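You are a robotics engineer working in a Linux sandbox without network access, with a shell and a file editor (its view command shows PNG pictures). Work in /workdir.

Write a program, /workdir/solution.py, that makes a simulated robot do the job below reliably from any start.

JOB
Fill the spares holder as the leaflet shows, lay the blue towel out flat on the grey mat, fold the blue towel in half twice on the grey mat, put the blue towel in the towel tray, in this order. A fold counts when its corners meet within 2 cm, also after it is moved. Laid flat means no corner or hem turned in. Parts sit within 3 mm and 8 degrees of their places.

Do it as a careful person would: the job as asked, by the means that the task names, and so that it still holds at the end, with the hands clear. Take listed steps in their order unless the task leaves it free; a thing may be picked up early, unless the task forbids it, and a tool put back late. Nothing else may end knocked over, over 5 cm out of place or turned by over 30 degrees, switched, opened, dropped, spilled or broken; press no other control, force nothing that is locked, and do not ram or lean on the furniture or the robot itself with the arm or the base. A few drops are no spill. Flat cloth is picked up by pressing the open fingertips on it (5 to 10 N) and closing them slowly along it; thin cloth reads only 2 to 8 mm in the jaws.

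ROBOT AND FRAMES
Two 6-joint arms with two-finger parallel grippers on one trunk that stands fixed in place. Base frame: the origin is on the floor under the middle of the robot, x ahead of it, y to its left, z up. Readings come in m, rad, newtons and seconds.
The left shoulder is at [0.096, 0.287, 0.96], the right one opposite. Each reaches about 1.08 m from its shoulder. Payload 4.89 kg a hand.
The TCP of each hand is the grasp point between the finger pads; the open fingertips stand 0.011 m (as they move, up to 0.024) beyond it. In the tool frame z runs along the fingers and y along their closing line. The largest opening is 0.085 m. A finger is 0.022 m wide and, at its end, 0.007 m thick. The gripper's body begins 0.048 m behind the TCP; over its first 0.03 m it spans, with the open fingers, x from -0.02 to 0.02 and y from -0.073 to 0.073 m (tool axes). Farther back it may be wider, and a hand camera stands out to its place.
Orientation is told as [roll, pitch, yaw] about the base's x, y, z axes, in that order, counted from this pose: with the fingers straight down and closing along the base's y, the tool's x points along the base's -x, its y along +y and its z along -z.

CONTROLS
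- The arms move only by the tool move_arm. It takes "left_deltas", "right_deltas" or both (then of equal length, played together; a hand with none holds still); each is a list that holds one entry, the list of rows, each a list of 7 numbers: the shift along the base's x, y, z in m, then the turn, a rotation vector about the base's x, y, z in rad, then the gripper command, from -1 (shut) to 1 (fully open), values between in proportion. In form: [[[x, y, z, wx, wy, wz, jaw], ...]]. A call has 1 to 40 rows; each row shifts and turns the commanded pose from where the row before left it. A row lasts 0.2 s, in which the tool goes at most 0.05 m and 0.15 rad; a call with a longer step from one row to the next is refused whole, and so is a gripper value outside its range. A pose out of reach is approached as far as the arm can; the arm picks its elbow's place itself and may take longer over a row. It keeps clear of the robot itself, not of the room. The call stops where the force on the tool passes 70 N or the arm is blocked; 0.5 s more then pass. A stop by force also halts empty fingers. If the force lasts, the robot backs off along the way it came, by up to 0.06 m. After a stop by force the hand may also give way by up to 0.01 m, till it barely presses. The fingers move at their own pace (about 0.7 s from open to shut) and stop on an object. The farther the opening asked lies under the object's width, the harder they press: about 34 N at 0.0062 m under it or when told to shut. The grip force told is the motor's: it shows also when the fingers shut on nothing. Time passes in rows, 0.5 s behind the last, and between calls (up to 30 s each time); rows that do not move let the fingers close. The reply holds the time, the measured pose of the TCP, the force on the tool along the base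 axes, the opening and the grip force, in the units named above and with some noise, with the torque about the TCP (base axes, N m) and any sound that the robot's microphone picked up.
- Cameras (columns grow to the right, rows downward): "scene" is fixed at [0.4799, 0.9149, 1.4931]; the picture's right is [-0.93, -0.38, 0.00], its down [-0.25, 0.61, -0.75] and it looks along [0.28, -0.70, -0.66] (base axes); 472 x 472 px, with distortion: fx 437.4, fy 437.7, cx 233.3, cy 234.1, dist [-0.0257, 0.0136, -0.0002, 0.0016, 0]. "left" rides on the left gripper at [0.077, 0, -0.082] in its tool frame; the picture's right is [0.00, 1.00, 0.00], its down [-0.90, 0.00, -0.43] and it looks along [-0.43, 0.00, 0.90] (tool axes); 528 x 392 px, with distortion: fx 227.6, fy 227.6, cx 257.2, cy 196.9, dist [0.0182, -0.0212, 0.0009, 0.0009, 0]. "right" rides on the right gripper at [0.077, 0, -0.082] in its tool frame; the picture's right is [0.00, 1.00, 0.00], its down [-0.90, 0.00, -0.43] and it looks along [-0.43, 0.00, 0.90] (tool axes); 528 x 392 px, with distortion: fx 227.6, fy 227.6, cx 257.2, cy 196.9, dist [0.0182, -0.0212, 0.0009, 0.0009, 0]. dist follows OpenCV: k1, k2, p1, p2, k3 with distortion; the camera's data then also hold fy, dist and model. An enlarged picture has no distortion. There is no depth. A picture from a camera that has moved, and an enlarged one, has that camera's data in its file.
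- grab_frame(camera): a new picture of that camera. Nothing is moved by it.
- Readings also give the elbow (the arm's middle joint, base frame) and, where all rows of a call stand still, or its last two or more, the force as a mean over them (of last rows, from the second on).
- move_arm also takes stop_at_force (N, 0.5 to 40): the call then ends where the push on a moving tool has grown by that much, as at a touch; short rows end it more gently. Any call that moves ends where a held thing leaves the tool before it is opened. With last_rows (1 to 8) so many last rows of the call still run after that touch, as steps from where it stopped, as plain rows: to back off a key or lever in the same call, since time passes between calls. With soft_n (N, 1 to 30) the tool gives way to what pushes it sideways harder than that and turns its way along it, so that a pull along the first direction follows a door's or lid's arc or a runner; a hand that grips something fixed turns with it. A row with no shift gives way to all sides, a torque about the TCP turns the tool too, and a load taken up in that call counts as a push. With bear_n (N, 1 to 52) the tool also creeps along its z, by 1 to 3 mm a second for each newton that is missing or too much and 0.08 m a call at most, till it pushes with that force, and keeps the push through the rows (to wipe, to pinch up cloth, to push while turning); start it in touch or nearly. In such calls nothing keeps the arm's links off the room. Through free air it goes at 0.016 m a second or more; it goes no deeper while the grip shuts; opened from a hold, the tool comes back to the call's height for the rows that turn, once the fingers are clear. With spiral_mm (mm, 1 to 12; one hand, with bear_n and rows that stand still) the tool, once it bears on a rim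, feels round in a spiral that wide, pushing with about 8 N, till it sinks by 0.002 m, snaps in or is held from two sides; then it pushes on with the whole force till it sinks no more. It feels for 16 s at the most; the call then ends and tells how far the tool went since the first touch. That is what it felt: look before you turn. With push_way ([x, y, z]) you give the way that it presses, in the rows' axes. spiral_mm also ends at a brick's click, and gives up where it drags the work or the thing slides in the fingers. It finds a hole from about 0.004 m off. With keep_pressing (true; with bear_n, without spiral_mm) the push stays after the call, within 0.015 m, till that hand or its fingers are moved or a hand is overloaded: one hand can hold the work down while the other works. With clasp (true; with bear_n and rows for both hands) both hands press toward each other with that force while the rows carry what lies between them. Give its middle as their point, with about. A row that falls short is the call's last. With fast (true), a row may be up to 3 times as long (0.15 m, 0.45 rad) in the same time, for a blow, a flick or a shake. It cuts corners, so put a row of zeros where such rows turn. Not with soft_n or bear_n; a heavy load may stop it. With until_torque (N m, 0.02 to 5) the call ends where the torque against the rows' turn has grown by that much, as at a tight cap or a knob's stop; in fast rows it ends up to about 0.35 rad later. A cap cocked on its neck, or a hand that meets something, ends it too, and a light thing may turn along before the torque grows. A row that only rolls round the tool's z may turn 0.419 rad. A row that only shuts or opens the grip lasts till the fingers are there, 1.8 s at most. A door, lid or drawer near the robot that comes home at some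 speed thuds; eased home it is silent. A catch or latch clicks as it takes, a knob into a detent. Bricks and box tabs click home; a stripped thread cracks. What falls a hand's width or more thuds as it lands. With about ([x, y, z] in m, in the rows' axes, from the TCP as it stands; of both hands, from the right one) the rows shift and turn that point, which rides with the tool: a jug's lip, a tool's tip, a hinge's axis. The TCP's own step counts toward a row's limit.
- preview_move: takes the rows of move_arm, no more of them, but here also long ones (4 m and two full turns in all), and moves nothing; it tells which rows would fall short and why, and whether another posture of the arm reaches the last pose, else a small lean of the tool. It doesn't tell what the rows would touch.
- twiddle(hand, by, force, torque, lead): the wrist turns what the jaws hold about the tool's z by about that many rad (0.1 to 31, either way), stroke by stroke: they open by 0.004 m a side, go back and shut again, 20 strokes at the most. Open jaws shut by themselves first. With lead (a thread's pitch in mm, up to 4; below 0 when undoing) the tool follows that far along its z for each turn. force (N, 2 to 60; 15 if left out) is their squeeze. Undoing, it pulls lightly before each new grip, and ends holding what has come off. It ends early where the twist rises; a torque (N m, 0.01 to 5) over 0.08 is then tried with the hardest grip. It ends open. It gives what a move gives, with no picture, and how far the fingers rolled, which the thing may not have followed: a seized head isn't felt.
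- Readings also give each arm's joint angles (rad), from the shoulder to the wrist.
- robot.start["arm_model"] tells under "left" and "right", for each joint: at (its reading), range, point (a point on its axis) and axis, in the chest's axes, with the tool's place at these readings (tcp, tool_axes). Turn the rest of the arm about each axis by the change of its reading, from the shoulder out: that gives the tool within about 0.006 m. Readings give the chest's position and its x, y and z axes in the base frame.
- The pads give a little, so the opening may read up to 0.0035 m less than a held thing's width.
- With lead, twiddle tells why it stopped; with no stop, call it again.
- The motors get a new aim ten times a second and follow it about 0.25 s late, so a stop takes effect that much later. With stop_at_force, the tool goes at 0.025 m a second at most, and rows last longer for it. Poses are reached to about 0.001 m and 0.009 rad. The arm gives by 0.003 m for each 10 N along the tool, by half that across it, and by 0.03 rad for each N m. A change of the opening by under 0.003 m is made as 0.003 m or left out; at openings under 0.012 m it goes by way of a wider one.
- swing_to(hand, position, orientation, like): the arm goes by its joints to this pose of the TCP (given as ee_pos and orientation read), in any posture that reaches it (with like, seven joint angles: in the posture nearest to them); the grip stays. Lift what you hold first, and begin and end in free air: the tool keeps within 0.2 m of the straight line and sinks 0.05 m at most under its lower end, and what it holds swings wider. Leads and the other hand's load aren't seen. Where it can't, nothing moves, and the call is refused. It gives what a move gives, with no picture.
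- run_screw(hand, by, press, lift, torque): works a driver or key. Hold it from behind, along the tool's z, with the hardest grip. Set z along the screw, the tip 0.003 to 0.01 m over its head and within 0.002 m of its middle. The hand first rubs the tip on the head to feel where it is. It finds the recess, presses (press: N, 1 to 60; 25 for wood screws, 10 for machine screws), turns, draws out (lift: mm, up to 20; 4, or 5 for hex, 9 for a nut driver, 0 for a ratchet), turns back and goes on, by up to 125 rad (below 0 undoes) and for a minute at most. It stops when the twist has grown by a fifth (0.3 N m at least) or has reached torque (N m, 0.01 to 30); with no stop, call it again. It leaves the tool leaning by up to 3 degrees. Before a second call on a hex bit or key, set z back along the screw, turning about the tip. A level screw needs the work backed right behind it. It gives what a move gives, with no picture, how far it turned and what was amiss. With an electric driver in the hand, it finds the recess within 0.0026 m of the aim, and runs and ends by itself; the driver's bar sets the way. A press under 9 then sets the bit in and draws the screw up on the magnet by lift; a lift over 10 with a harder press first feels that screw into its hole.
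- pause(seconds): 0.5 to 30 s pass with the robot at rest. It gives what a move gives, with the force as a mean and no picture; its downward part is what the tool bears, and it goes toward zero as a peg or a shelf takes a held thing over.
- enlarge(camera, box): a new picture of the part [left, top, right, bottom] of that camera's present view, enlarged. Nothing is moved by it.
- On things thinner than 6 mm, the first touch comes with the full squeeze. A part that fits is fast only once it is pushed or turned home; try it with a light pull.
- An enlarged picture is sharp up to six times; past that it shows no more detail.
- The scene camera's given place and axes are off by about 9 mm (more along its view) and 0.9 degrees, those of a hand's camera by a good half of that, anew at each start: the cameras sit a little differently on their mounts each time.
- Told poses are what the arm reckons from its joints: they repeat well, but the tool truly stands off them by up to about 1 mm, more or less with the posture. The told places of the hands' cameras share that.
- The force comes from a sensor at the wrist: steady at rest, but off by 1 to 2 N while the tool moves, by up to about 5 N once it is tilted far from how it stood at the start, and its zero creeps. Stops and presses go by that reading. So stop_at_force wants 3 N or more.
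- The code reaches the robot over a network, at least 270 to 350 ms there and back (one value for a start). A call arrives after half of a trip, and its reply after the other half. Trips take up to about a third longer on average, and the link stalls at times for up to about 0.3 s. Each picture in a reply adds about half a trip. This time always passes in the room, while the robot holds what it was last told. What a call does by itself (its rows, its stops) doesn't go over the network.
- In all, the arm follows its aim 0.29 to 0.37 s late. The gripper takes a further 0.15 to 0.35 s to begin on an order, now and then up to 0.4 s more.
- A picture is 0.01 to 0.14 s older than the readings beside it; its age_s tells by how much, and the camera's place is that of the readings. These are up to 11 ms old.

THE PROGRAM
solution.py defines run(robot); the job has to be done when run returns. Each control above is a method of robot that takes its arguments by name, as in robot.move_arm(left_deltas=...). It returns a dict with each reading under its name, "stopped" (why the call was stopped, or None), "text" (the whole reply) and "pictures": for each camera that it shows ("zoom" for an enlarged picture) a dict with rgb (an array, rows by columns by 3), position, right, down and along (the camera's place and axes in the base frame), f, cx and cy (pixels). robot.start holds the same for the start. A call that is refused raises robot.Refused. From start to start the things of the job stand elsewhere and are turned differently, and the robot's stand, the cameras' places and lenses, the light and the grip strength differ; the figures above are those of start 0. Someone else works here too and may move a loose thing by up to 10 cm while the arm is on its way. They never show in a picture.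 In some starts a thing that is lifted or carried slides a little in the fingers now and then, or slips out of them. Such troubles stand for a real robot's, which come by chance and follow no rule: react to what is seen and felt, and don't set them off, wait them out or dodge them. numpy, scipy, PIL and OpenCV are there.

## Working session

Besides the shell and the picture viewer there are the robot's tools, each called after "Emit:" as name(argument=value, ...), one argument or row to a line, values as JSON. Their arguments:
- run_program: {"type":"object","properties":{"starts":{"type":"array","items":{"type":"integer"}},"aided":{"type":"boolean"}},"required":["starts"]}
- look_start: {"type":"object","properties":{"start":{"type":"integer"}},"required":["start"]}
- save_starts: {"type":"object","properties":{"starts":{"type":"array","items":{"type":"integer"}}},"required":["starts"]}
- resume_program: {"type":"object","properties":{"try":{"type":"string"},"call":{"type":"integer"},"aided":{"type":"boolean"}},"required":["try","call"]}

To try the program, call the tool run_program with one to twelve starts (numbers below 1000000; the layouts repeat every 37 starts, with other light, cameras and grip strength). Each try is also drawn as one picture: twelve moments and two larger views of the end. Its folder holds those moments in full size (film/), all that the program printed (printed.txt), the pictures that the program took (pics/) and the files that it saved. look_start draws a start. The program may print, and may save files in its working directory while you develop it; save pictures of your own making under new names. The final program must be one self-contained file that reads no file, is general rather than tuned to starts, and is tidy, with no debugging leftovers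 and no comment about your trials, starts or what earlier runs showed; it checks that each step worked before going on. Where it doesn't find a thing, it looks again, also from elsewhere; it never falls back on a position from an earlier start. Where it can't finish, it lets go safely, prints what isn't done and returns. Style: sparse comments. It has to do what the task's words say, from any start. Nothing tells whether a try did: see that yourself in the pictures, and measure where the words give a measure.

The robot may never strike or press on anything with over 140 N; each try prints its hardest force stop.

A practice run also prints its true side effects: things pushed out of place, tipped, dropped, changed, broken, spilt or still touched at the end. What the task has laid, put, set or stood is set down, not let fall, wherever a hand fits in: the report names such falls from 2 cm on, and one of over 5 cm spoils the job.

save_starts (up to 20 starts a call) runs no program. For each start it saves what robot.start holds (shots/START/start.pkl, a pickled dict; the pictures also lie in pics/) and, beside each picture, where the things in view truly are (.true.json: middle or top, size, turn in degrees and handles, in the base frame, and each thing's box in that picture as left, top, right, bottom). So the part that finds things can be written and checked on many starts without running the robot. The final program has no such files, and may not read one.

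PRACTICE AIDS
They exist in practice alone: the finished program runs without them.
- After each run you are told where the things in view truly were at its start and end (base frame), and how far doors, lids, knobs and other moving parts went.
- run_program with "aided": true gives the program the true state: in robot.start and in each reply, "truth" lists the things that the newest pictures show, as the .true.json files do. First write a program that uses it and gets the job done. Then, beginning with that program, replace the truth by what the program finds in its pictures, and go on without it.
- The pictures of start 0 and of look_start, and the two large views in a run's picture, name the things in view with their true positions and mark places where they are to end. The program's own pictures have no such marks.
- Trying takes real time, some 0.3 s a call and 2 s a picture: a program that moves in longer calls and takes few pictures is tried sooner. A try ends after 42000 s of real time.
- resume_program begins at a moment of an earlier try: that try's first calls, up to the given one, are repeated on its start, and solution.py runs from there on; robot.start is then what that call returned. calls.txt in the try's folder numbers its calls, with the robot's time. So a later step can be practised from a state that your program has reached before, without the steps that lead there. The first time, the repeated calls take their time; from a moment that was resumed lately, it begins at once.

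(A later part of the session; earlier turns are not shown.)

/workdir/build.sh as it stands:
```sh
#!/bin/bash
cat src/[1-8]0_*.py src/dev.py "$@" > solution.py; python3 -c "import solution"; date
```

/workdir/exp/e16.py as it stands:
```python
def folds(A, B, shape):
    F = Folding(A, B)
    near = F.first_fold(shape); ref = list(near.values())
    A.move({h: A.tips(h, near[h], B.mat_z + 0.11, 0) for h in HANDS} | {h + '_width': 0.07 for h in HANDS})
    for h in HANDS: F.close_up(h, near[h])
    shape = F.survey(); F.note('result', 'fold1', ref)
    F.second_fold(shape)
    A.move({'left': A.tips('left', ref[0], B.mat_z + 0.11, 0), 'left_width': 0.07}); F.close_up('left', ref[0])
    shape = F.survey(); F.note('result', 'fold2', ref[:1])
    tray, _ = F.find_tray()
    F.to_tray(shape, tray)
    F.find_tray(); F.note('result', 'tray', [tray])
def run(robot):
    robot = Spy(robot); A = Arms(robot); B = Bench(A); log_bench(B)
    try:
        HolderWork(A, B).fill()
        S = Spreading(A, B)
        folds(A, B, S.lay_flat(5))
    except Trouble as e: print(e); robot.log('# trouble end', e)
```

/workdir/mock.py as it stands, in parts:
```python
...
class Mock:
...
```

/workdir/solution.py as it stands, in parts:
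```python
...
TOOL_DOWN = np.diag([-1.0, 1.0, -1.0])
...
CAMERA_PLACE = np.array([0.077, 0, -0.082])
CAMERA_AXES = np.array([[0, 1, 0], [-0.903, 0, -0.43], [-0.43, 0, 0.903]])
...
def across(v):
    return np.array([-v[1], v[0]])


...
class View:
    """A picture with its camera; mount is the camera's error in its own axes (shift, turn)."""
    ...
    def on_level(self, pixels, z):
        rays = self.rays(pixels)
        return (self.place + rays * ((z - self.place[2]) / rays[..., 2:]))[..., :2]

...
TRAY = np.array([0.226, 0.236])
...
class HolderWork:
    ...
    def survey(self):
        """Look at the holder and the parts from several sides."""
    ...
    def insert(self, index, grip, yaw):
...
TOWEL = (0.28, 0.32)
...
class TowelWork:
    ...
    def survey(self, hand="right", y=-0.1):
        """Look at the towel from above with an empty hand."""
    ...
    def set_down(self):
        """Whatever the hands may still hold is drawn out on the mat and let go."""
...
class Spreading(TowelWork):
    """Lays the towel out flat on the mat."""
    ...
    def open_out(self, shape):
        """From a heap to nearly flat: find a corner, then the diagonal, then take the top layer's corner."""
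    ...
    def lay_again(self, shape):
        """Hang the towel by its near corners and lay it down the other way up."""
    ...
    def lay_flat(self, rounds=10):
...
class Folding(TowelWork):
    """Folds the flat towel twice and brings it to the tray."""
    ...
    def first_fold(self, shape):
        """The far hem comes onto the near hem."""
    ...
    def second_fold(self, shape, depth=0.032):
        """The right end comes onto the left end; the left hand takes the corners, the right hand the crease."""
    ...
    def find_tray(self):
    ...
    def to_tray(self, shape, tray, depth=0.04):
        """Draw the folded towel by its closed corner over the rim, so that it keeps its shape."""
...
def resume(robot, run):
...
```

```bash
cd /workdir && cat src/30_parts.py
```

```text
UP = np.array([0.0, 0.0, 1.0])

# log(red / green), log(blue / green) and log(brightness), all against the grey mat: means, then spreads
MATERIALS = {
    "table": ((-0.14, -0.15, -0.15), (0.045, 0.05, 0.4)),
    "shade": ((-0.14, -0.16, -0.8), (0.05, 0.06, 0.3)),
    "mat": ((0.0, 0.0, -0.1), (0.03, 0.03, 0.35)),
    "wood": ((0.27, -0.35, -0.2), (0.06, 0.08, 0.5)),
    "brass": ((0.26, -0.85, -0.4), (0.1, 0.22, 0.6)),
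    "copper": ((0.48, -0.48, -0.1), (0.1, 0.14, 0.6)),
    "pink": ((0.38, -0.01, -0.3), (0.13, 0.08, 0.7)),
    "white": ((0.02, -0.11, 0.05), (0.045, 0.05, 0.5)),
    "black": ((-0.03, -0.14, -1.75), (0.13, 0.14, 0.35)),
}

# steps: (radius, from, to, material) up the axis; grip: (height of the fingertips, width there)
Kind = namedtuple("Kind", "name steps top bore grip")
WIDE_CUP = Kind("wide cup", ((0.015, 0, 0.027, "white"), (0.0115, 0.04, 0.048, "white")), "bright", 0.009, (0.018, 0.03))
GAS_LENS = Kind("gas lens", ((0.011, 0, 0.02, "brass"), (0.0047, 0.027, 0.0445, "copper")), "copper", 0, (0.029, 0.0095))
SMALL_CUP = Kind("small cup", ((0.009, 0, 0.027, "pink"), (0.0065, 0.038, 0.047, "pink")), "pink", 0.0042, (0.018, 0.018))
BACK_CAP = Kind("back cap", ((0.0075, 0, 0.028, "black"), (0.004, 0.028, 0.042, "brass")), "brass", 0, (0.018, 0.015))

# the leaflet's plan, in its order: the part, and its hole from the holder's middle (back, left)
LEAFLET = [(kind, np.array([back, left])) for kind, back, lefts in (
    (WIDE_CUP, 0.024, (0.0884, 0.0402)), (GAS_LENS, 0.024, (-0.0047, -0.0465, -0.0884)),
    (SMALL_CUP, -0.024, (0.0884, 0.0443, 0.0004)), (BACK_CAP, -0.024, (-0.0445, -0.0884))) for left in lefts]
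HOLDER = np.array([0.096, 0.23])
HOLDER_HEIGHT = 0.0185
HOLE_DEPTH = 0.0135

KINDS = (WIDE_CUP, GAS_LENS, SMALL_CUP, BACK_CAP)
Part = namedtuple("Part", "kind foot axis score")
Grip = namedtuple("Grip", "height width lean")
LEVEL_AXES = [np.append(heading(angle), 0) for angle in np.radians(np.arange(0, 360, 15))]


def ring(count, first=0.0, last=2 * np.pi):
    angles = first + (last - first) * (np.arange(count) + 0.5) / count
    return np.stack([np.cos(angles), np.sin(angles)], -1)


def sample(image, pixels):
    flat = pixels.reshape(-1, 2).astype(np.float32)
    sheet = np.resize(flat, (len(flat) // 1024 + 1, 1024, 2))
    found = cv2.remap(image, sheet, None, cv2.INTER_LINEAR).reshape(-1, *image.shape[2:])
    return found[:len(flat)].reshape(*pixels.shape[:-1], *image.shape[2:])


class Sight:
    """A view sorted into materials, in which parts and holes can be found."""

    def __init__(self, view, grey):
        self.view = view
        colour = cv2.GaussianBlur(view.rgb.astype(np.float32), (0, 0), 0.6) / np.float32(grey) + 0.03
        self.tone = np.log(colour + 0.12)
        r, g, b = np.moveaxis(colour, -1, 0)
        values = np.log(np.dstack([r / g, b / g, (r + g + b) / 3]))
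        odds = {name: np.exp(-0.5 * (((values - mean) / spread) ** 2).sum(-1)) for name, (mean, spread) in MATERIALS.items()}
        total = sum(odds.values()) + 0.003
        self.maps = {name: (odd / total).astype(np.float32) for name, odd in odds.items()}
        self.maps["ground"] = sum(self.maps[name] for name in ("table", "shade", "mat", "wood"))
        self.maps["bright"] = self.maps["white"] * np.clip(3 * values[..., 2] + 1.5, 0, 1).astype(np.float32)
        self.maps["dark"] = np.clip(-1.6 * values[..., 2] - 0.4, 0, 1).astype(np.float32)

    def frame(self, feet, axis):
        """Across the axis: the ways toward the camera and sideways."""
        side = np.cross(axis, self.view.place - feet)
        side /= np.linalg.norm(side, axis=-1, keepdims=True)
        return np.stack([np.cross(side, axis), side, np.broadcast_to(axis, side.shape)], -2)

    def likeness(self, kind, feet, axis, lowest=0.0):
        """For each cue to such a part at each of the feet: how much of it shows, and how much is in view."""
        cues = []
        for radius, low, high, material in kind.steps:
            heights = np.linspace(max(low, lowest) + 0.002, high - 0.002, 3)
            cues.append((material, [(*xy, z) for xy in radius * ring(3, -1.3, 1.3) for z in heights]))
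        if axis[2] > 0.5:
            cues.append((kind.top, [(*xy, high) for xy in ring(8) * (radius + kind.bore) / 2]))
            if kind.bore:
                cues.append(("dark", [(*xy, high) for xy in ring(4) * kind.bore / 2]))
            cues.append(("ground", [(*xy, lowest + 0.002) for xy in ring(6, -2, 2) * (kind.steps[0][0] + 0.004)]))
        else:
            cues += [("ground", [(0, side * (radius + 0.003), z) for z in np.linspace(low + 0.003, high, 3)])
                     for radius, low, high, _ in kind.steps for side in (1, -1)]
            cues += [("ground", [(0, side * 0.003, z) for side in (1, -1)]) for z in (-0.004 - kind.steps[0][0], high + 0.004 + radius)]
        frames, shown = self.frame(feet, axis), []
        side_on = np.clip(2.5 * np.linalg.norm(np.cross(axis, self.view.place - feet), axis=1) / np.linalg.norm(self.view.place - feet, axis=1), 0, 1)
        for material, spots in cues:
            points = feet[:, None] + np.array(spots) @ frames
            clear = clear_of_fingers(self.view, points) * side_on[:, None] ** 2
            shown.append(((sample(self.maps[material], self.view.project(points)) * clear).mean(1), clear.mean(1)))
        return np.array(shown)

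    def contrast(self, points, normals, shifts):
        """The strength of the edges along an outline, for each shift of it."""
        depth = np.linalg.norm(points.mean(0) - self.view.place)
        normals = normals * max(0.0004, 0.9 * depth / self.view.matrix[0, 0])
        pixels = [self.view.project(points + shifts[:, None] + sign * normals) for sign in (1, -1)]
        inside = np.all((pixels[0] > 2) & (pixels[0] < np.array(self.tone.shape[1::-1]) - 3), (0, 2))
        step = np.linalg.norm(sample(self.tone, pixels[0]) - sample(self.tone, pixels[1]), axis=-1)
        return np.tanh(step[:, inside] / 0.7).mean(1) if inside.any() else np.zeros(len(shifts))

    def best_shift(self, points, normals, reach, ways=np.eye(3)[:2]):
        shift = np.zeros(3)
        for half, cell in ((reach, 0.0004), (0.0005, 0.0001)):
            steps = np.arange(-half, half + cell / 2, cell)
            shifts = shift + np.stack(np.meshgrid(*[steps] * len(ways)), -1).reshape(-1, len(ways)) @ ways
            strength = self.contrast(points, normals, shifts)
            shift = shifts[np.argmax(strength)]
        return shift, strength.max()

    def outline(self, kind, foot, axis=UP, top=True, below=1.0):
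        """Points on a part's visible edges, with their outward normals."""
        spots = []
        for radius, low, high, _ in kind.steps:
            heights = np.arange(low + 0.001, min(high, below), 0.002)
            spots += [(0, s * radius, z, 0, s, 0) for z in heights for s in (1, -1)]
        if top:
            spots += [(*(way * r), high, *way, 0) for r in (radius, kind.bore) if r for way in ring(32)]
        spots += [(*(way * kind.steps[0][0]), 0, *way, 0) for way in ring(20, -1.3, 1.3)]
        spots, frame = np.array(spots), self.frame(foot, axis)
        return foot + spots[:, :3] @ frame, spots[:, 3:] @ frame


def agreement(sights, kind, feet, axis, lowest=0.0):
    shown = np.sum([s.likeness(kind, feet, axis, lowest) for s in sights], 0)
    cues = shown[:, 0] / np.maximum(shown[:, 1], 0.6)
    strict = 0.5 if axis[2] else 0.7
    return np.minimum((1 - strict) * cues.mean(0) + strict * cues.min(0), 0.99)


def find_parts(sights, kind, ground, axes=(UP,)):
    """Those points of the ground at which the sights agree on a part of this kind, the best first."""
    radius, _, high, material = kind.steps[0]
    found = []
    for axis in axes:
        feet = ground + UP * radius * (1 - axis[2])
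        fronts = [feet + axis * high / 2 + radius * s.frame(feet, axis)[:, 0] for s in sights]
        feet = feet[np.max([sample(s.maps[material], s.view.project(p)) for s, p in zip(sights, fronts)], 0) > 0.3]
        if len(feet):
            scores = agreement(sights, kind, feet, axis)
            found += [Part(kind, foot, axis, score) for foot, score in zip(feet, scores) if score > 0.4]
    return apart(found)


def middle_of(part):
    return part.foot + part.axis * 0.02


def apart(parts):
    """The best of those parts that claim the same spot."""
    kept = []
    for part in sorted(parts, key=lambda p: -p.score):
        if all(distance(middle_of(part)[:2], middle_of(k)[:2]) > 0.004 + part.kind.steps[0][0] + 0.8 * k.kind.steps[0][0] for k in kept):
            kept.append(part)
    return kept


def gap_to_box(points, middle, way, half):
    """Distances of points from a rectangle whose first side runs along way."""
    local = (np.atleast_2d(points)[:, :2] - middle[:2]) @ np.array([way, across(way)]).T
    return np.linalg.norm(np.maximum(abs(local) - half, 0), axis=1)


class HolderWork:
    """Fills the spares holder with the left hand."""

    hand = "left"

    def __init__(self, arms, bench):
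        self.arms, self.bench = arms, bench
        self.top = bench.table_z + HOLDER_HEIGHT
        self.grid = Grid(bench.mat + [-0.01, 0.3], np.array([0.25, 0.36]), 0.002)
        self.middle = self.turn = self.spots = self.held = None
        self.parts, self.filled = [], {}

    def note(self, *a):
        pass

    def hole(self, index):
        back, left = LEAFLET[index][1]
        return np.array([*(self.middle + back * heading(self.turn) + left * across(heading(self.turn))), self.top])

    def sight(self, point=None, half=110):
        """An enlarged picture round the point, or of all that the fingers leave free."""
        view = self.arms.look(self.hand, [82, 0, 442, 270]) if point is None else self.arms.look_at(self.hand, point, half)
        return Sight(view, self.bench.grey[self.hand])

    def locate_holder(self, sights):
        wood = np.max([s.view.plan(self.grid, self.top, s.maps["wood"]) for s in sights], 0)
        wood = np.min([np.where(clear_of_fingers(s.view, self.grid.points(self.top)), s.view.plan(self.grid, self.top, 1 - s.maps["table"] - s.maps["mat"]), 1)
                       for s in sights] + [wood], 0)
        fill = ndimage.uniform_filter(wood, np.round(HOLDER / self.grid.cell).astype(int) | 1, mode="constant")
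        best = np.unravel_index(np.argmax(fill), fill.shape)
        if fill[best] < 0.5:
            raise Trouble("the holder was not found")
        self.middle = self.grid.place(best[::-1])
        fits = []
        for self.turn in np.radians(np.arange(-3, 3.1, 0.5)):
            fits.append((*sights[0].best_shift(*self.rims(), 0.006), self.turn))
        shift, _, self.turn = max(fits, key=lambda fit: fit[1])
        self.middle = self.middle + shift[:2]

    def rims(self, near=None):
        """The rims of the empty holes, with their normals."""
        ways = np.c_[ring(24), np.zeros(24)]
        empty = [k for k in range(len(LEAFLET)) if k not in self.filled and (near is None or distance(self.hole(k), near) < 0.07)]
        points = [self.hole(k) + ways * (LEAFLET[k][0].steps[0][0] + 0.0003) for k in empty]
        return np.concatenate(points), np.tile(ways, (len(empty), 1))

    def ground(self, sights):
        """The points of the table, the mat and the holder on which a part could stand."""
        points = self.grid.points(0)
        on_holder = gap_to_box(points.reshape(-1, 3), self.middle, heading(self.turn), HOLDER / 2).reshape(self.grid.shape) < 0.003
        points[..., 2] = np.where(on_holder, self.top, self.bench.floor(points))
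        green = np.max([s.view.plan(self.grid, self.bench.table_z, s.maps["table"] + s.maps["shade"]) for s in sights], 0)
        level = ndimage.binary_opening(green > 0.6, iterations=2) | (points[..., 2] > self.bench.table_z)
        level = cv2.morphologyEx(np.pad(level, 40).astype(np.uint8), cv2.MORPH_CLOSE, np.ones((31, 31)))[40:-40, 40:-40]
        return points[ndimage.binary_erosion(level, iterations=4)]

    def survey(self):
        """Look at the holder and the parts from several sides."""
        arms, sights = self.arms, []
        for offset, yaw in (((-0.14, 0.38), 0.0), ((-0.04, 0.2), 1.3), ((-0.07, 0.48), -1.1), ((-0.16, 0.12), 0.0)):
            arms.move({self.hand: pose(self.bench.mat + offset, self.bench.table_z + 0.26, yaw, heading(yaw) * 0.15), self.hand + "_width": FULL_OPEN})
            sights.append(self.sight())
        if self.spots is None:
            self.locate_holder(sights)
            self.spots = self.ground(sights)
        seats = [Part(kind, self.hole(k) - UP * HOLE_DEPTH, UP, 1.0) for k, (kind, _) in enumerate(LEAFLET)]
        scores = [agreement(sights, seat.kind, seat.foot[None], UP, HOLE_DEPTH)[0] for seat in seats]
        self.filled = {k: seat for k, seat in enumerate(seats) if scores[k] > 0.33}
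        self.parts = self.loose([p for kind in KINDS for p in find_parts(sights, kind, self.spots)])
        sure = [p.kind for p in [*self.parts, *self.filled.values()] if p.score > 0.48]
        missing = [kind for kind in KINDS if sure.count(kind) < sum(k is kind for k, _ in LEAFLET)]
        self.parts = self.loose(self.parts + [p for kind in missing for p in find_parts(sights, kind, self.spots, LEVEL_AXES)])
        self.note("parts", self.parts)
        self.note("seats", np.array(scores))

    def loose(self, found):
        """Those of the found parts that aren't in the holder."""
        return [p for p in apart([*self.filled.values(), *found]) if p.score < 1]

    def look_closer(self, part):
        """The part's exact place as seen from above it; its neighbours are noted anew."""
        sight = self.sight(middle_of(part))
        near = self.spots[np.linalg.norm(self.spots - part.foot, axis=1) < 0.065]
        seen = self.loose([p for kind in KINDS for p in find_parts([sight], kind, near)])
        axes = [axis for axis in LEVEL_AXES if abs(axis @ part.axis) > 0.85]
        again = [p for p in (find_parts([sight], part.kind, near, axes) if axes else seen)
                 if p.kind is part.kind and distance(middle_of(p), middle_of(part)) < (0.02 if axes else 0.008)]
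        self.parts = [p for p in apart(self.parts + seen) if distance(middle_of(p), middle_of(part)) > 0.014]
        if not again:
            raise Trouble(f"the {part.kind.name} is no longer where it was")
        if axes:
            return again[0]
        return again[0]._replace(foot=again[0].foot + sight.best_shift(*sight.outline(part.kind, again[0].foot), 0.004)[0])

    def room(self, xy, yaw, width, others, holder):
        """The least gap between the open fingers and the things round them."""
        gaps, way = [0.012], heading(yaw)
        for side in (1, -1):
            finger, half = xy + side * across(way) * (width / 2 + 0.0055), np.array([0.011, 0.0055])
            gaps += [gap_to_box(p.foot + p.axis * along, finger, way, half)[0] - p.kind.steps[0][0] for p in others for along in (0, 0.04)]
            if holder:
                corners = finger + (np.array([[1, 1], [1, -1], [-1, 1], [-1, -1]]) * half) @ np.array([way, across(way)])
                gaps.append(gap_to_box(corners, self.middle, heading(self.turn), HOLDER / 2).min() * 4 - 0.01)
        return min(gaps)

    def at(self, foot, grip, yaw):
        """The pose that holds, with this grip, an upright part whose foot is there."""
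        p = tip_pose(foot[:2], foot[2] + grip.height, yaw, heading(yaw) * grip.lean, grip.width)
        return shifted(p, heading(yaw) * 0.01 * np.sin(grip.lean))

    def best_yaw(self, foot, grip, width, others):
        """The yaw with the most room at which the hand reaches down to the foot; and its merit."""
        radial, options = bearing(self.arms.outward(self.hand, foot)), [(-1.0, 0.0)]
        low = foot[2] + grip.height < self.top + 0.0015
        for turn in np.radians(np.arange(-90, 91, 10)):
            p = self.at(foot, grip, radial + turn)
            if min(self.arms.spare_reach(self.hand, raised(p, dz)) for dz in (0, 0.07)) > 0.012:
                options.append((self.room(foot[:2], radial + turn, width, others, low) - 0.003 * abs(turn), radial + turn))
        return max(options)

    def plan_grip(self, part, index):
        """Merit, grip, and the yaws for picking the part and for setting it into its hole."""
        others = [p for p in self.parts if p is not part] + list(self.filled.values())
        plans = []
        for lean, higher in itertools.product((0.0, 0.12, 0.25, 0.4), (0.0, 0.003)):
            grip = Grip(part.kind.grip[0] + higher, part.kind.grip[1], lean)
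            pick = self.best_yaw(part.foot, grip, part.kind.steps[0][0] * 2 + 0.007, others)
            put = self.best_yaw(self.hole(index) - UP * HOLE_DEPTH, grip, grip.width + 0.006, others)
            plans.append((min(pick[0], put[0]) + 0.1 * (pick[0] + put[0]) - 0.02 * lean - 2 * higher, grip, pick[1], put[1]))
        return max(plans)

    def travel(self, goal, width=None):
        """Rise, then go over the parts to the goal."""
        arms, hand = self.arms, self.hand
        up = raised(arms.aim[hand], max(goal[2] - arms.aim[hand][2], 0))
        return arms.move({hand: up, "step": 0.025}, {hand: goal, hand + "_width": arms.opening[hand] if width is None else width, "step": 0.04})

    def clamp(self, kind, spot, width, play=0.007):
        """Lower the open fingers round a part and shut them."""
        arms, hand = self.arms, self.hand
        clear = self.bench.table_z + 0.057 - fingertips(spot, width)[2]
        arms.move({hand: raised(spot, clear + 0.024), hand + "_width": kind.steps[0][0] * 2 + play, "rows": 2}, {hand: raised(spot, clear)})
        if arms.move({hand: spot, "step": 0.005}, stop_at_force=5) and arms.aim[hand][2] > spot[2] + 0.002:
            raise Trouble(f"the fingers met something beside the {kind.name}")
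        arms.move({hand + "_width": 0.0})
        self.held = kind
        self.note("held", arms.width(hand), width)
        if abs(arms.width(hand) - width) > 0.005:
            self.release()
            raise Trouble(f"the {kind.name} is not in the fingers")

    def carry(self, goal):
        stopped = self.travel(goal)
        if self.arms.width(self.hand) < 0.004:
            kind, self.held = self.held, None
            raise Trouble(f"the {kind.name} slipped from the fingers")
        if stopped:
            raise Trouble(stopped)

    def touch_down(self, most):
        self.arms.move({self.hand: raised(self.arms.aim[self.hand], -most), "step": 0.0015}, stop_at_force=4)

    def release(self):
        """Open a little and rise clear of the parts."""
        arms, hand = self.arms, self.hand
        rise = max(self.bench.table_z + 0.085 - fingertips(arms.aim[hand])[2], 0)
        arms.move({hand + "_width": max(arms.width(hand) + 0.006, 0.016)}, {hand: raised(arms.aim[hand], rise), "step": 0.02})
        self.held = None

    def free_spot(self):
        spots = [np.array([*(self.bench.mat + offset), self.bench.mat_z]) for offset in ((-0.13, 0.06), (-0.06, 0.1), (-0.14, 0.13))]
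        return max(spots, key=lambda spot: min([0.12] + [distance(p.foot, spot) for p in self.parts]))

    def put_aside(self):
        """Stand what is still held on the mat."""
        arms, hand = self.arms, self.hand
        if self.held and arms.width(hand) > 0.004:
            spot = self.free_spot()
            yaw = bearing(arms.outward(hand, spot))
            down = tip_pose(spot[:2], spot[2] + self.held.grip[0] + 0.018, yaw, heading(yaw) * np.hypot(*arms.aim[hand][4:]), 0.02)
            self.travel(raised(down, 0.05))
            arms.move({hand: down, "step": 0.02})
            self.touch_down(0.045)
        self.release()

    def pick(self, part, index):
        merit, grip, yaw, put_yaw = self.plan_grip(part, index)
        if merit < -0.5:
            raise Trouble(f"a {part.kind.name} is out of reach")
        self.travel(raised(self.at(part.foot, grip, yaw), 0.08 - grip.height), 0.06)
        part = self.look_closer(part)
        width, others = part.kind.steps[0][0] * 2 + 0.007, self.parts + list(self.filled.values())
        if self.room(part.foot[:2], yaw, width, others, False) < min(merit, 0.002):
            yaw = self.best_yaw(part.foot, grip, width, others)[1]
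        self.note("pick", part.kind.name, part.foot, part.score, merit, np.array(grip), yaw, put_yaw)
        self.clamp(part.kind, self.at(part.foot, grip, yaw), grip.width)
        return grip, put_yaw

    def insert(self, index, grip, yaw):
        arms, hand, kind = self.arms, self.hand, self.held
        foot = np.array([*self.hole(index)[:2], self.bench.table_z + 0.066])
        self.carry(self.at(foot, grip, yaw))
        sight = self.sight(foot - UP * 0.012, 80)
        shift, _ = sight.best_shift(*self.rims(self.hole(index)), 0.003)
        slide, seen = sight.best_shift(*sight.outline(kind, foot, top=False, below=0.012), 0.012, UP[None])
        self.note("hole", shift * 1000, "slide", slide[2] * 1000, seen, arms.width(hand))
        rim = self.at(self.hole(index) + shift, grip, yaw)
        arms.move({hand: shifted(arms.aim[hand], shift)}, {hand: raised(rim, 0.004 - min(slide[2], 0)), "step": 0.02})
        for spiral in (3, 6):
            arms.move({hand: arms.aim[hand], "rows": 8}, bear_n=8, push_way=[0, 0, -1], spiral_mm=spiral)
            sunk = rim[2] - arms.aim[hand][2]
            if sunk > HOLE_DEPTH - 0.003:
                break
        self.note("sunk", (rim[:3] - arms.aim[hand][:3]) * 1000)
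        if sunk - min(slide[2] + 0.003, 0) < 0.006:
            raise Trouble(f"the {kind.name} did not go into its hole")
        self.release()
        self.filled[index] = Part(kind, self.hole(index) - UP * HOLE_DEPTH, UP, 1.0)

    def stand_up(self, part):
        """Bring a fallen part to the mat, take it aslant there and set it on its foot."""
        arms, hand, width = self.arms, self.hand, part.kind.steps[0][0] * 2

        def across_body(part, dz=0.0):
            radial = bearing(arms.outward(hand, part.foot))
            yaw = radial + wrap(bearing(part.axis) - radial, np.pi)
            way = heading(yaw) * np.sign(heading(yaw) @ heading(radial))
            return arms.tips(hand, (part.foot + 0.013 * part.axis)[:2], part.foot[2] - width / 2 + 0.0015 + dz, yaw, width=width, way=way)

        self.travel(across_body(part, 0.085), 0.06)
        part = self.look_closer(part)
        self.note("pick", part.kind.name, middle_of(part), part.score, part.axis)
        self.clamp(part.kind, across_body(part), width, 0.011)
        spot = self.free_spot()
        axis = across(arms.outward(hand, spot))
        sense = np.sign(heading(arms.aim[hand][3]) @ part.axis[:2])
        yaw, slant = bearing(sense * axis), (0.96 if sense > 0 else 0.61)
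        level = tip_pose(spot[:2], spot[2] + 0.004, yaw, np.zeros(2), width)
        level[4:] = Rotation.from_euler("z", yaw - arms.aim[hand][3]).apply([*arms.aim[hand][4:], 0])[:2]
        self.carry(raised(level, 0.085))
        arms.move({hand: raised(level, 0.008), "step": 0.025})
        self.touch_down(0.015)
        self.held = None
        aslant = tip_pose(spot[:2], spot[2] + 0.0015, yaw, -axis * slant, width)
        arms.move({hand + "_width": width + 0.007}, {hand: raised(aslant, 0.003), "rows": 8}, {hand: aslant}, {hand + "_width": 0.0})
        upright = tip_pose(spot[:2], spot[2] + 0.02, yaw, axis * (np.pi / 2 - slant), width)
        if arms.width(hand) > width - 0.005:
            arms.move({hand: raised(aslant, 0.03), "step": 0.015}, {hand: raised(upright, 0.01)}, {hand: upright})
            self.touch_down(0.02)
        self.release()

    def fill(self):
        """Set the parts into their holes in the leaflet's order, until a look shows them all there."""
        for _ in range(14):
            try:
                self.survey()
                empty = [index for index in range(len(LEAFLET)) if index not in self.filled]
                if not empty:
                    return
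                for index in empty:
                    kind = LEAFLET[index][0]
                    choices = [p for p in self.parts if p.kind is kind]
                    if not choices:
                        raise Trouble(f"no {kind.name} was found")
                    part = max(choices, key=lambda p: min(p.score, 0.55) + (self.plan_grip(p, index)[0] if p.axis[2] else -0.05))
                    if not part.axis[2]:
                        self.stand_up(part)
                        break
                    self.insert(index, *self.pick(part, index))
            except Trouble as trouble:
                print("holder:", trouble)
                self.note("trouble", str(trouble))
                self.put_aside()
        raise Trouble("the spares holder is not filled")
```

```bash
cd /workdir && cat t_tray.py off.py plans.py mont.py; ls runs | tail -30; ls /tmp/m | head
```

```text
from off import *
for f in sorted(glob.glob('runs/018*/p003*')+glob.glob('runs/017*/p025*')):
    v,tr=load(f); t=thing(tr,'towel tray'); m=thing(tr,'grey mat')
    if not t: continue
    g=Grid(np.array(m['top'][:2])+[0.12,-0.38],np.array([0.26,0.3]),0.002)
    print([(np.round((find_rectangle([v],g,z,TRAY+d)[0]-t.get('top',t.get('centre'))[:2])*1000).tolist(),round(find_rectangle([v],g,z,TRAY+d)[1],2)) for z,d in((0.77,0),(0.755,0.005),(0.755,0.015))])
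import pickle,glob,numpy as np,cv2,time,sys
from mont import montage
for f in ('10_core','20_sight')+tuple(getattr(sys,'extra',())): exec(open(f'src/{f}.py').read(),globals())
def load(f):
    p=pickle.load(open(f,'rb')); return View(p),p.get('truth')
def thing(t,n): return next((x for x in t if x['name']==n),None)
import sys,glob,pickle,os,numpy as np,cv2
from mont import montage
ns={}; exec(open('src/10_core.py').read(),ns)
def load(f):
    p=pickle.load(open(f,'rb')); return ns['View'](p),p.get('truth')
def plan(f,half=0.215):
    v,t=load(f)
    if 'zoom' in f: return np.ascontiguousarray(v.rgb[::-1,::-1])
    tw=[x for x in t or [] if x['name']=='blue towel']
    mid=tw[0]['centre'][:2] if tw else v.on_level(np.array([262.,150]),0.745)
    g=ns['Grid'](mid,np.array([half,half]),0.001); im=v.plan(g,0.746).copy()
    for k,m in enumerate(tw[0]['own_corners'] if tw else []):
        c=tuple(np.int32(g.pixel(m))); cv2.circle(im,c,3,(255,0,0),1); cv2.putText(im,str(k),(c[0]+5,c[1]+12*(k%2)),0,0.45,(255,255,0))
    return im
if __name__=='__main__':
    if os.path.exists('view/a.png'): os.remove('view/a.png')
    fs=[f for r in sys.argv[3:] for f in sorted(glob.glob('runs/'+r+'*/p[0-9]*.pkl'))]
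    montage([plan(f) for f in fs],'view/a.png',int(sys.argv[1]),float(sys.argv[2]),[f[5:].replace('start','').split('.')[0][:13] for f in fs])
import os
if __name__=="__main__" and os.path.exists("view/a.png"): os.remove("view/a.png")
import sys, numpy as np
from PIL import Image, ImageDraw
def montage(files, out, cols=4, scale=1.0, labels=None):
    ims=[Image.open(f).convert('RGB') if isinstance(f,str) else Image.fromarray(f) for f in files]
    w=int(max(i.width for i in ims)*scale); h=int(max(i.height for i in ims)*scale)
    rows=(len(ims)+cols-1)//cols
    M=Image.new('RGB',(w*cols,h*rows))
    for k,i in enumerate(ims):
        i=i.resize((int(i.width*scale),int(i.height*scale)),Image.LANCZOS)
        d=ImageDraw.Draw(i); d.text((3,3),str(labels[k]) if labels else (files[k][-40:] if isinstance(files[k],str) else str(k)),fill=(255,255,0))
        M.paste(i,((k%cols)*w,(k//cols)*h))
    M.save(out)
if __name__=='__main__':
    montage(sys.argv[4:],sys.argv[1],int(sys.argv[2]),float(sys.argv[3]))
011_start8
012_start2
013_start1
014_start2
015_start2
016_start2
017_start1
017_start10
017_start11
017_start12
017_start13
017_start14
017_start15
017_start9
018_start1
018_start12
018_start13
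018_start19
018_start28
018_start31
018_start4
018_start6
018_start7
018_start8
019_start10
019_start11
019_start2
019_start3
019_start5
019_start9
log.txt
p002_left_left.pkl
p003_right_right.pkl
p008_left_left.pkl
p009_right_right.pkl
p011_left_left.pkl
p012_right_right.pkl
p014_left_left.pkl
p015_right_right.pkl
p017_left_left.pkl
```

```bash
cd /workdir && cat > t_dry.py <<'EOF'
"""Dry run of the towel code on drawn pictures: catches coding errors and unreachable poses."""
import sys, os; sys.path.insert(0,'/workdir'); os.chdir('/tmp/m')
from solution import *
import solution
from mock import Mock
poly=[None]; MATXY=[None]
def pics(s,cam,box):
    R=Rotation.from_euler('xyz',s.r[cam+'_orientation']).as_matrix()@TOOL_DOWN
    ax=CAMERA_AXES@R.T
    f,cx,cy,w,h=228.,262.,196.,528,392
    if box is not None:
        k=528/(box[2]-box[0]); f*=k; cx=(cx-box[0])*k; cy=(cy-box[1])*k; h=int((box[3]-box[1])*k)
    p=dict(position=np.array(s.r[cam+'_ee_pos'])+R@CAMERA_PLACE,right=ax[0],down=ax[1],along=ax[2],f=f,cx=cx,cy=cy,rgb=np.zeros((h,w,3),np.uint8))
    v=View(p); xy=v.on_level(np.dstack(np.meshgrid(np.arange(w),np.arange(h))).astype(float),0.746)
    img=np.zeros((h,w,3),np.uint8); img[:]=(90,125,95)
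    img[np.abs(xy-MATXY[0]).max(-1)<0.195]=(130,130,130)
    img[np.all(np.abs(xy-MATXY[0]-[0.15,-0.345])<TRAY/2,-1)]=(60,60,62)
    P=np.array(poly[0])+MATXY[0]; ins=np.ones((h,w),bool)
    for a,b in zip(P,np.roll(P,-1,0)): ins&=((xy-a)@across(b-a))>0
    img[ins]=(60,100,190); p['rgb']=img; p['truth']=[]; return p
def rect(x0,x1,y0,y1): return [(x1,y1),(x0,y1),(x0,y0),(x1,y0)]
def setup(mat):
    MATXY[0]=np.array(mat); m=Mock(1,pics)
    return resume(m,f"# mounts {{'left':[0]*6,'right':[0]*6}} grey {{'left':np.array([130.]*3),'right':np.array([130.]*3)}} mat {list(mat)}")
def attempt(name,fn):
    try: fn(); print(name,'ok')
    except Trouble as e: print(name,'TROUBLE',e)
if __name__=='__main__':
  for mat in ((0.871,-0.1),(0.871,0.1),(0.821,0.0)):
    A,B=setup(mat); S=Spreading(A,B); F=Folding(A,B); print(mat)
    poly[0]=rect(-0.2,-0.04,-0.45,-0.28); attempt('open_out',lambda:S.open_out(S.survey())); S.set_down()
    poly[0]=[(0.0,0.0),(-0.15,-0.1),(-0.1,-0.42),(-0.02,-0.2)]; attempt('open_out',lambda:S.open_out(S.survey())); S.set_down()
    for L,W in (TOWEL,TOWEL[::-1]):
        poly[0]=rect(-L/2,L/2,-W/2-.01,W/2-.01); attempt('lay_again',lambda:S.lay_again(S.survey())); S.set_down()
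        attempt('flat',lambda:print(S.lay_flat(1).share))
        attempt('fold1',lambda:F.first_fold(F.survey()))
        poly[0]=rect(-L/2,0,-W/2-.01,W/2-.01); attempt('fold2',lambda:F.second_fold(F.survey()))
        poly[0]=rect(-L/2,0,-.01,W/2-.01); attempt('tray',lambda:F.to_tray(F.survey(),F.find_tray()[0]))
EOF
./build.sh exp/e16.py && python3 t_dry.py 2>&1 | tail -60
```

```text
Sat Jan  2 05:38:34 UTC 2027
(0.871, -0.1)
open_out TROUBLE no corner of the towel was found
open_out ok
lay_again ok
1.0083258928571426
flat ok
fold1 ok
fold2 ok
tray ok
lay_again ok
1.0112165178571426
flat ok
fold1 ok
fold2 ok
tray ok
(0.871, 0.1)
open_out TROUBLE no corner of the towel was found
open_out ok
lay_again ok
1.0083258928571426
flat ok
fold1 ok
fold2 ok
tray ok
lay_again ok
1.0112165178571426
flat ok
fold1 ok
fold2 ok
tray ok
(0.821, 0.0)
open_out TROUBLE no corner of the towel was found
open_out ok
lay_again ok
1.0083258928571426
flat ok
fold1 ok
fold2 ok
tray ok
lay_again ok
1.0112165178571426
flat ok
fold1 ok
fold2 ok
tray ok
```

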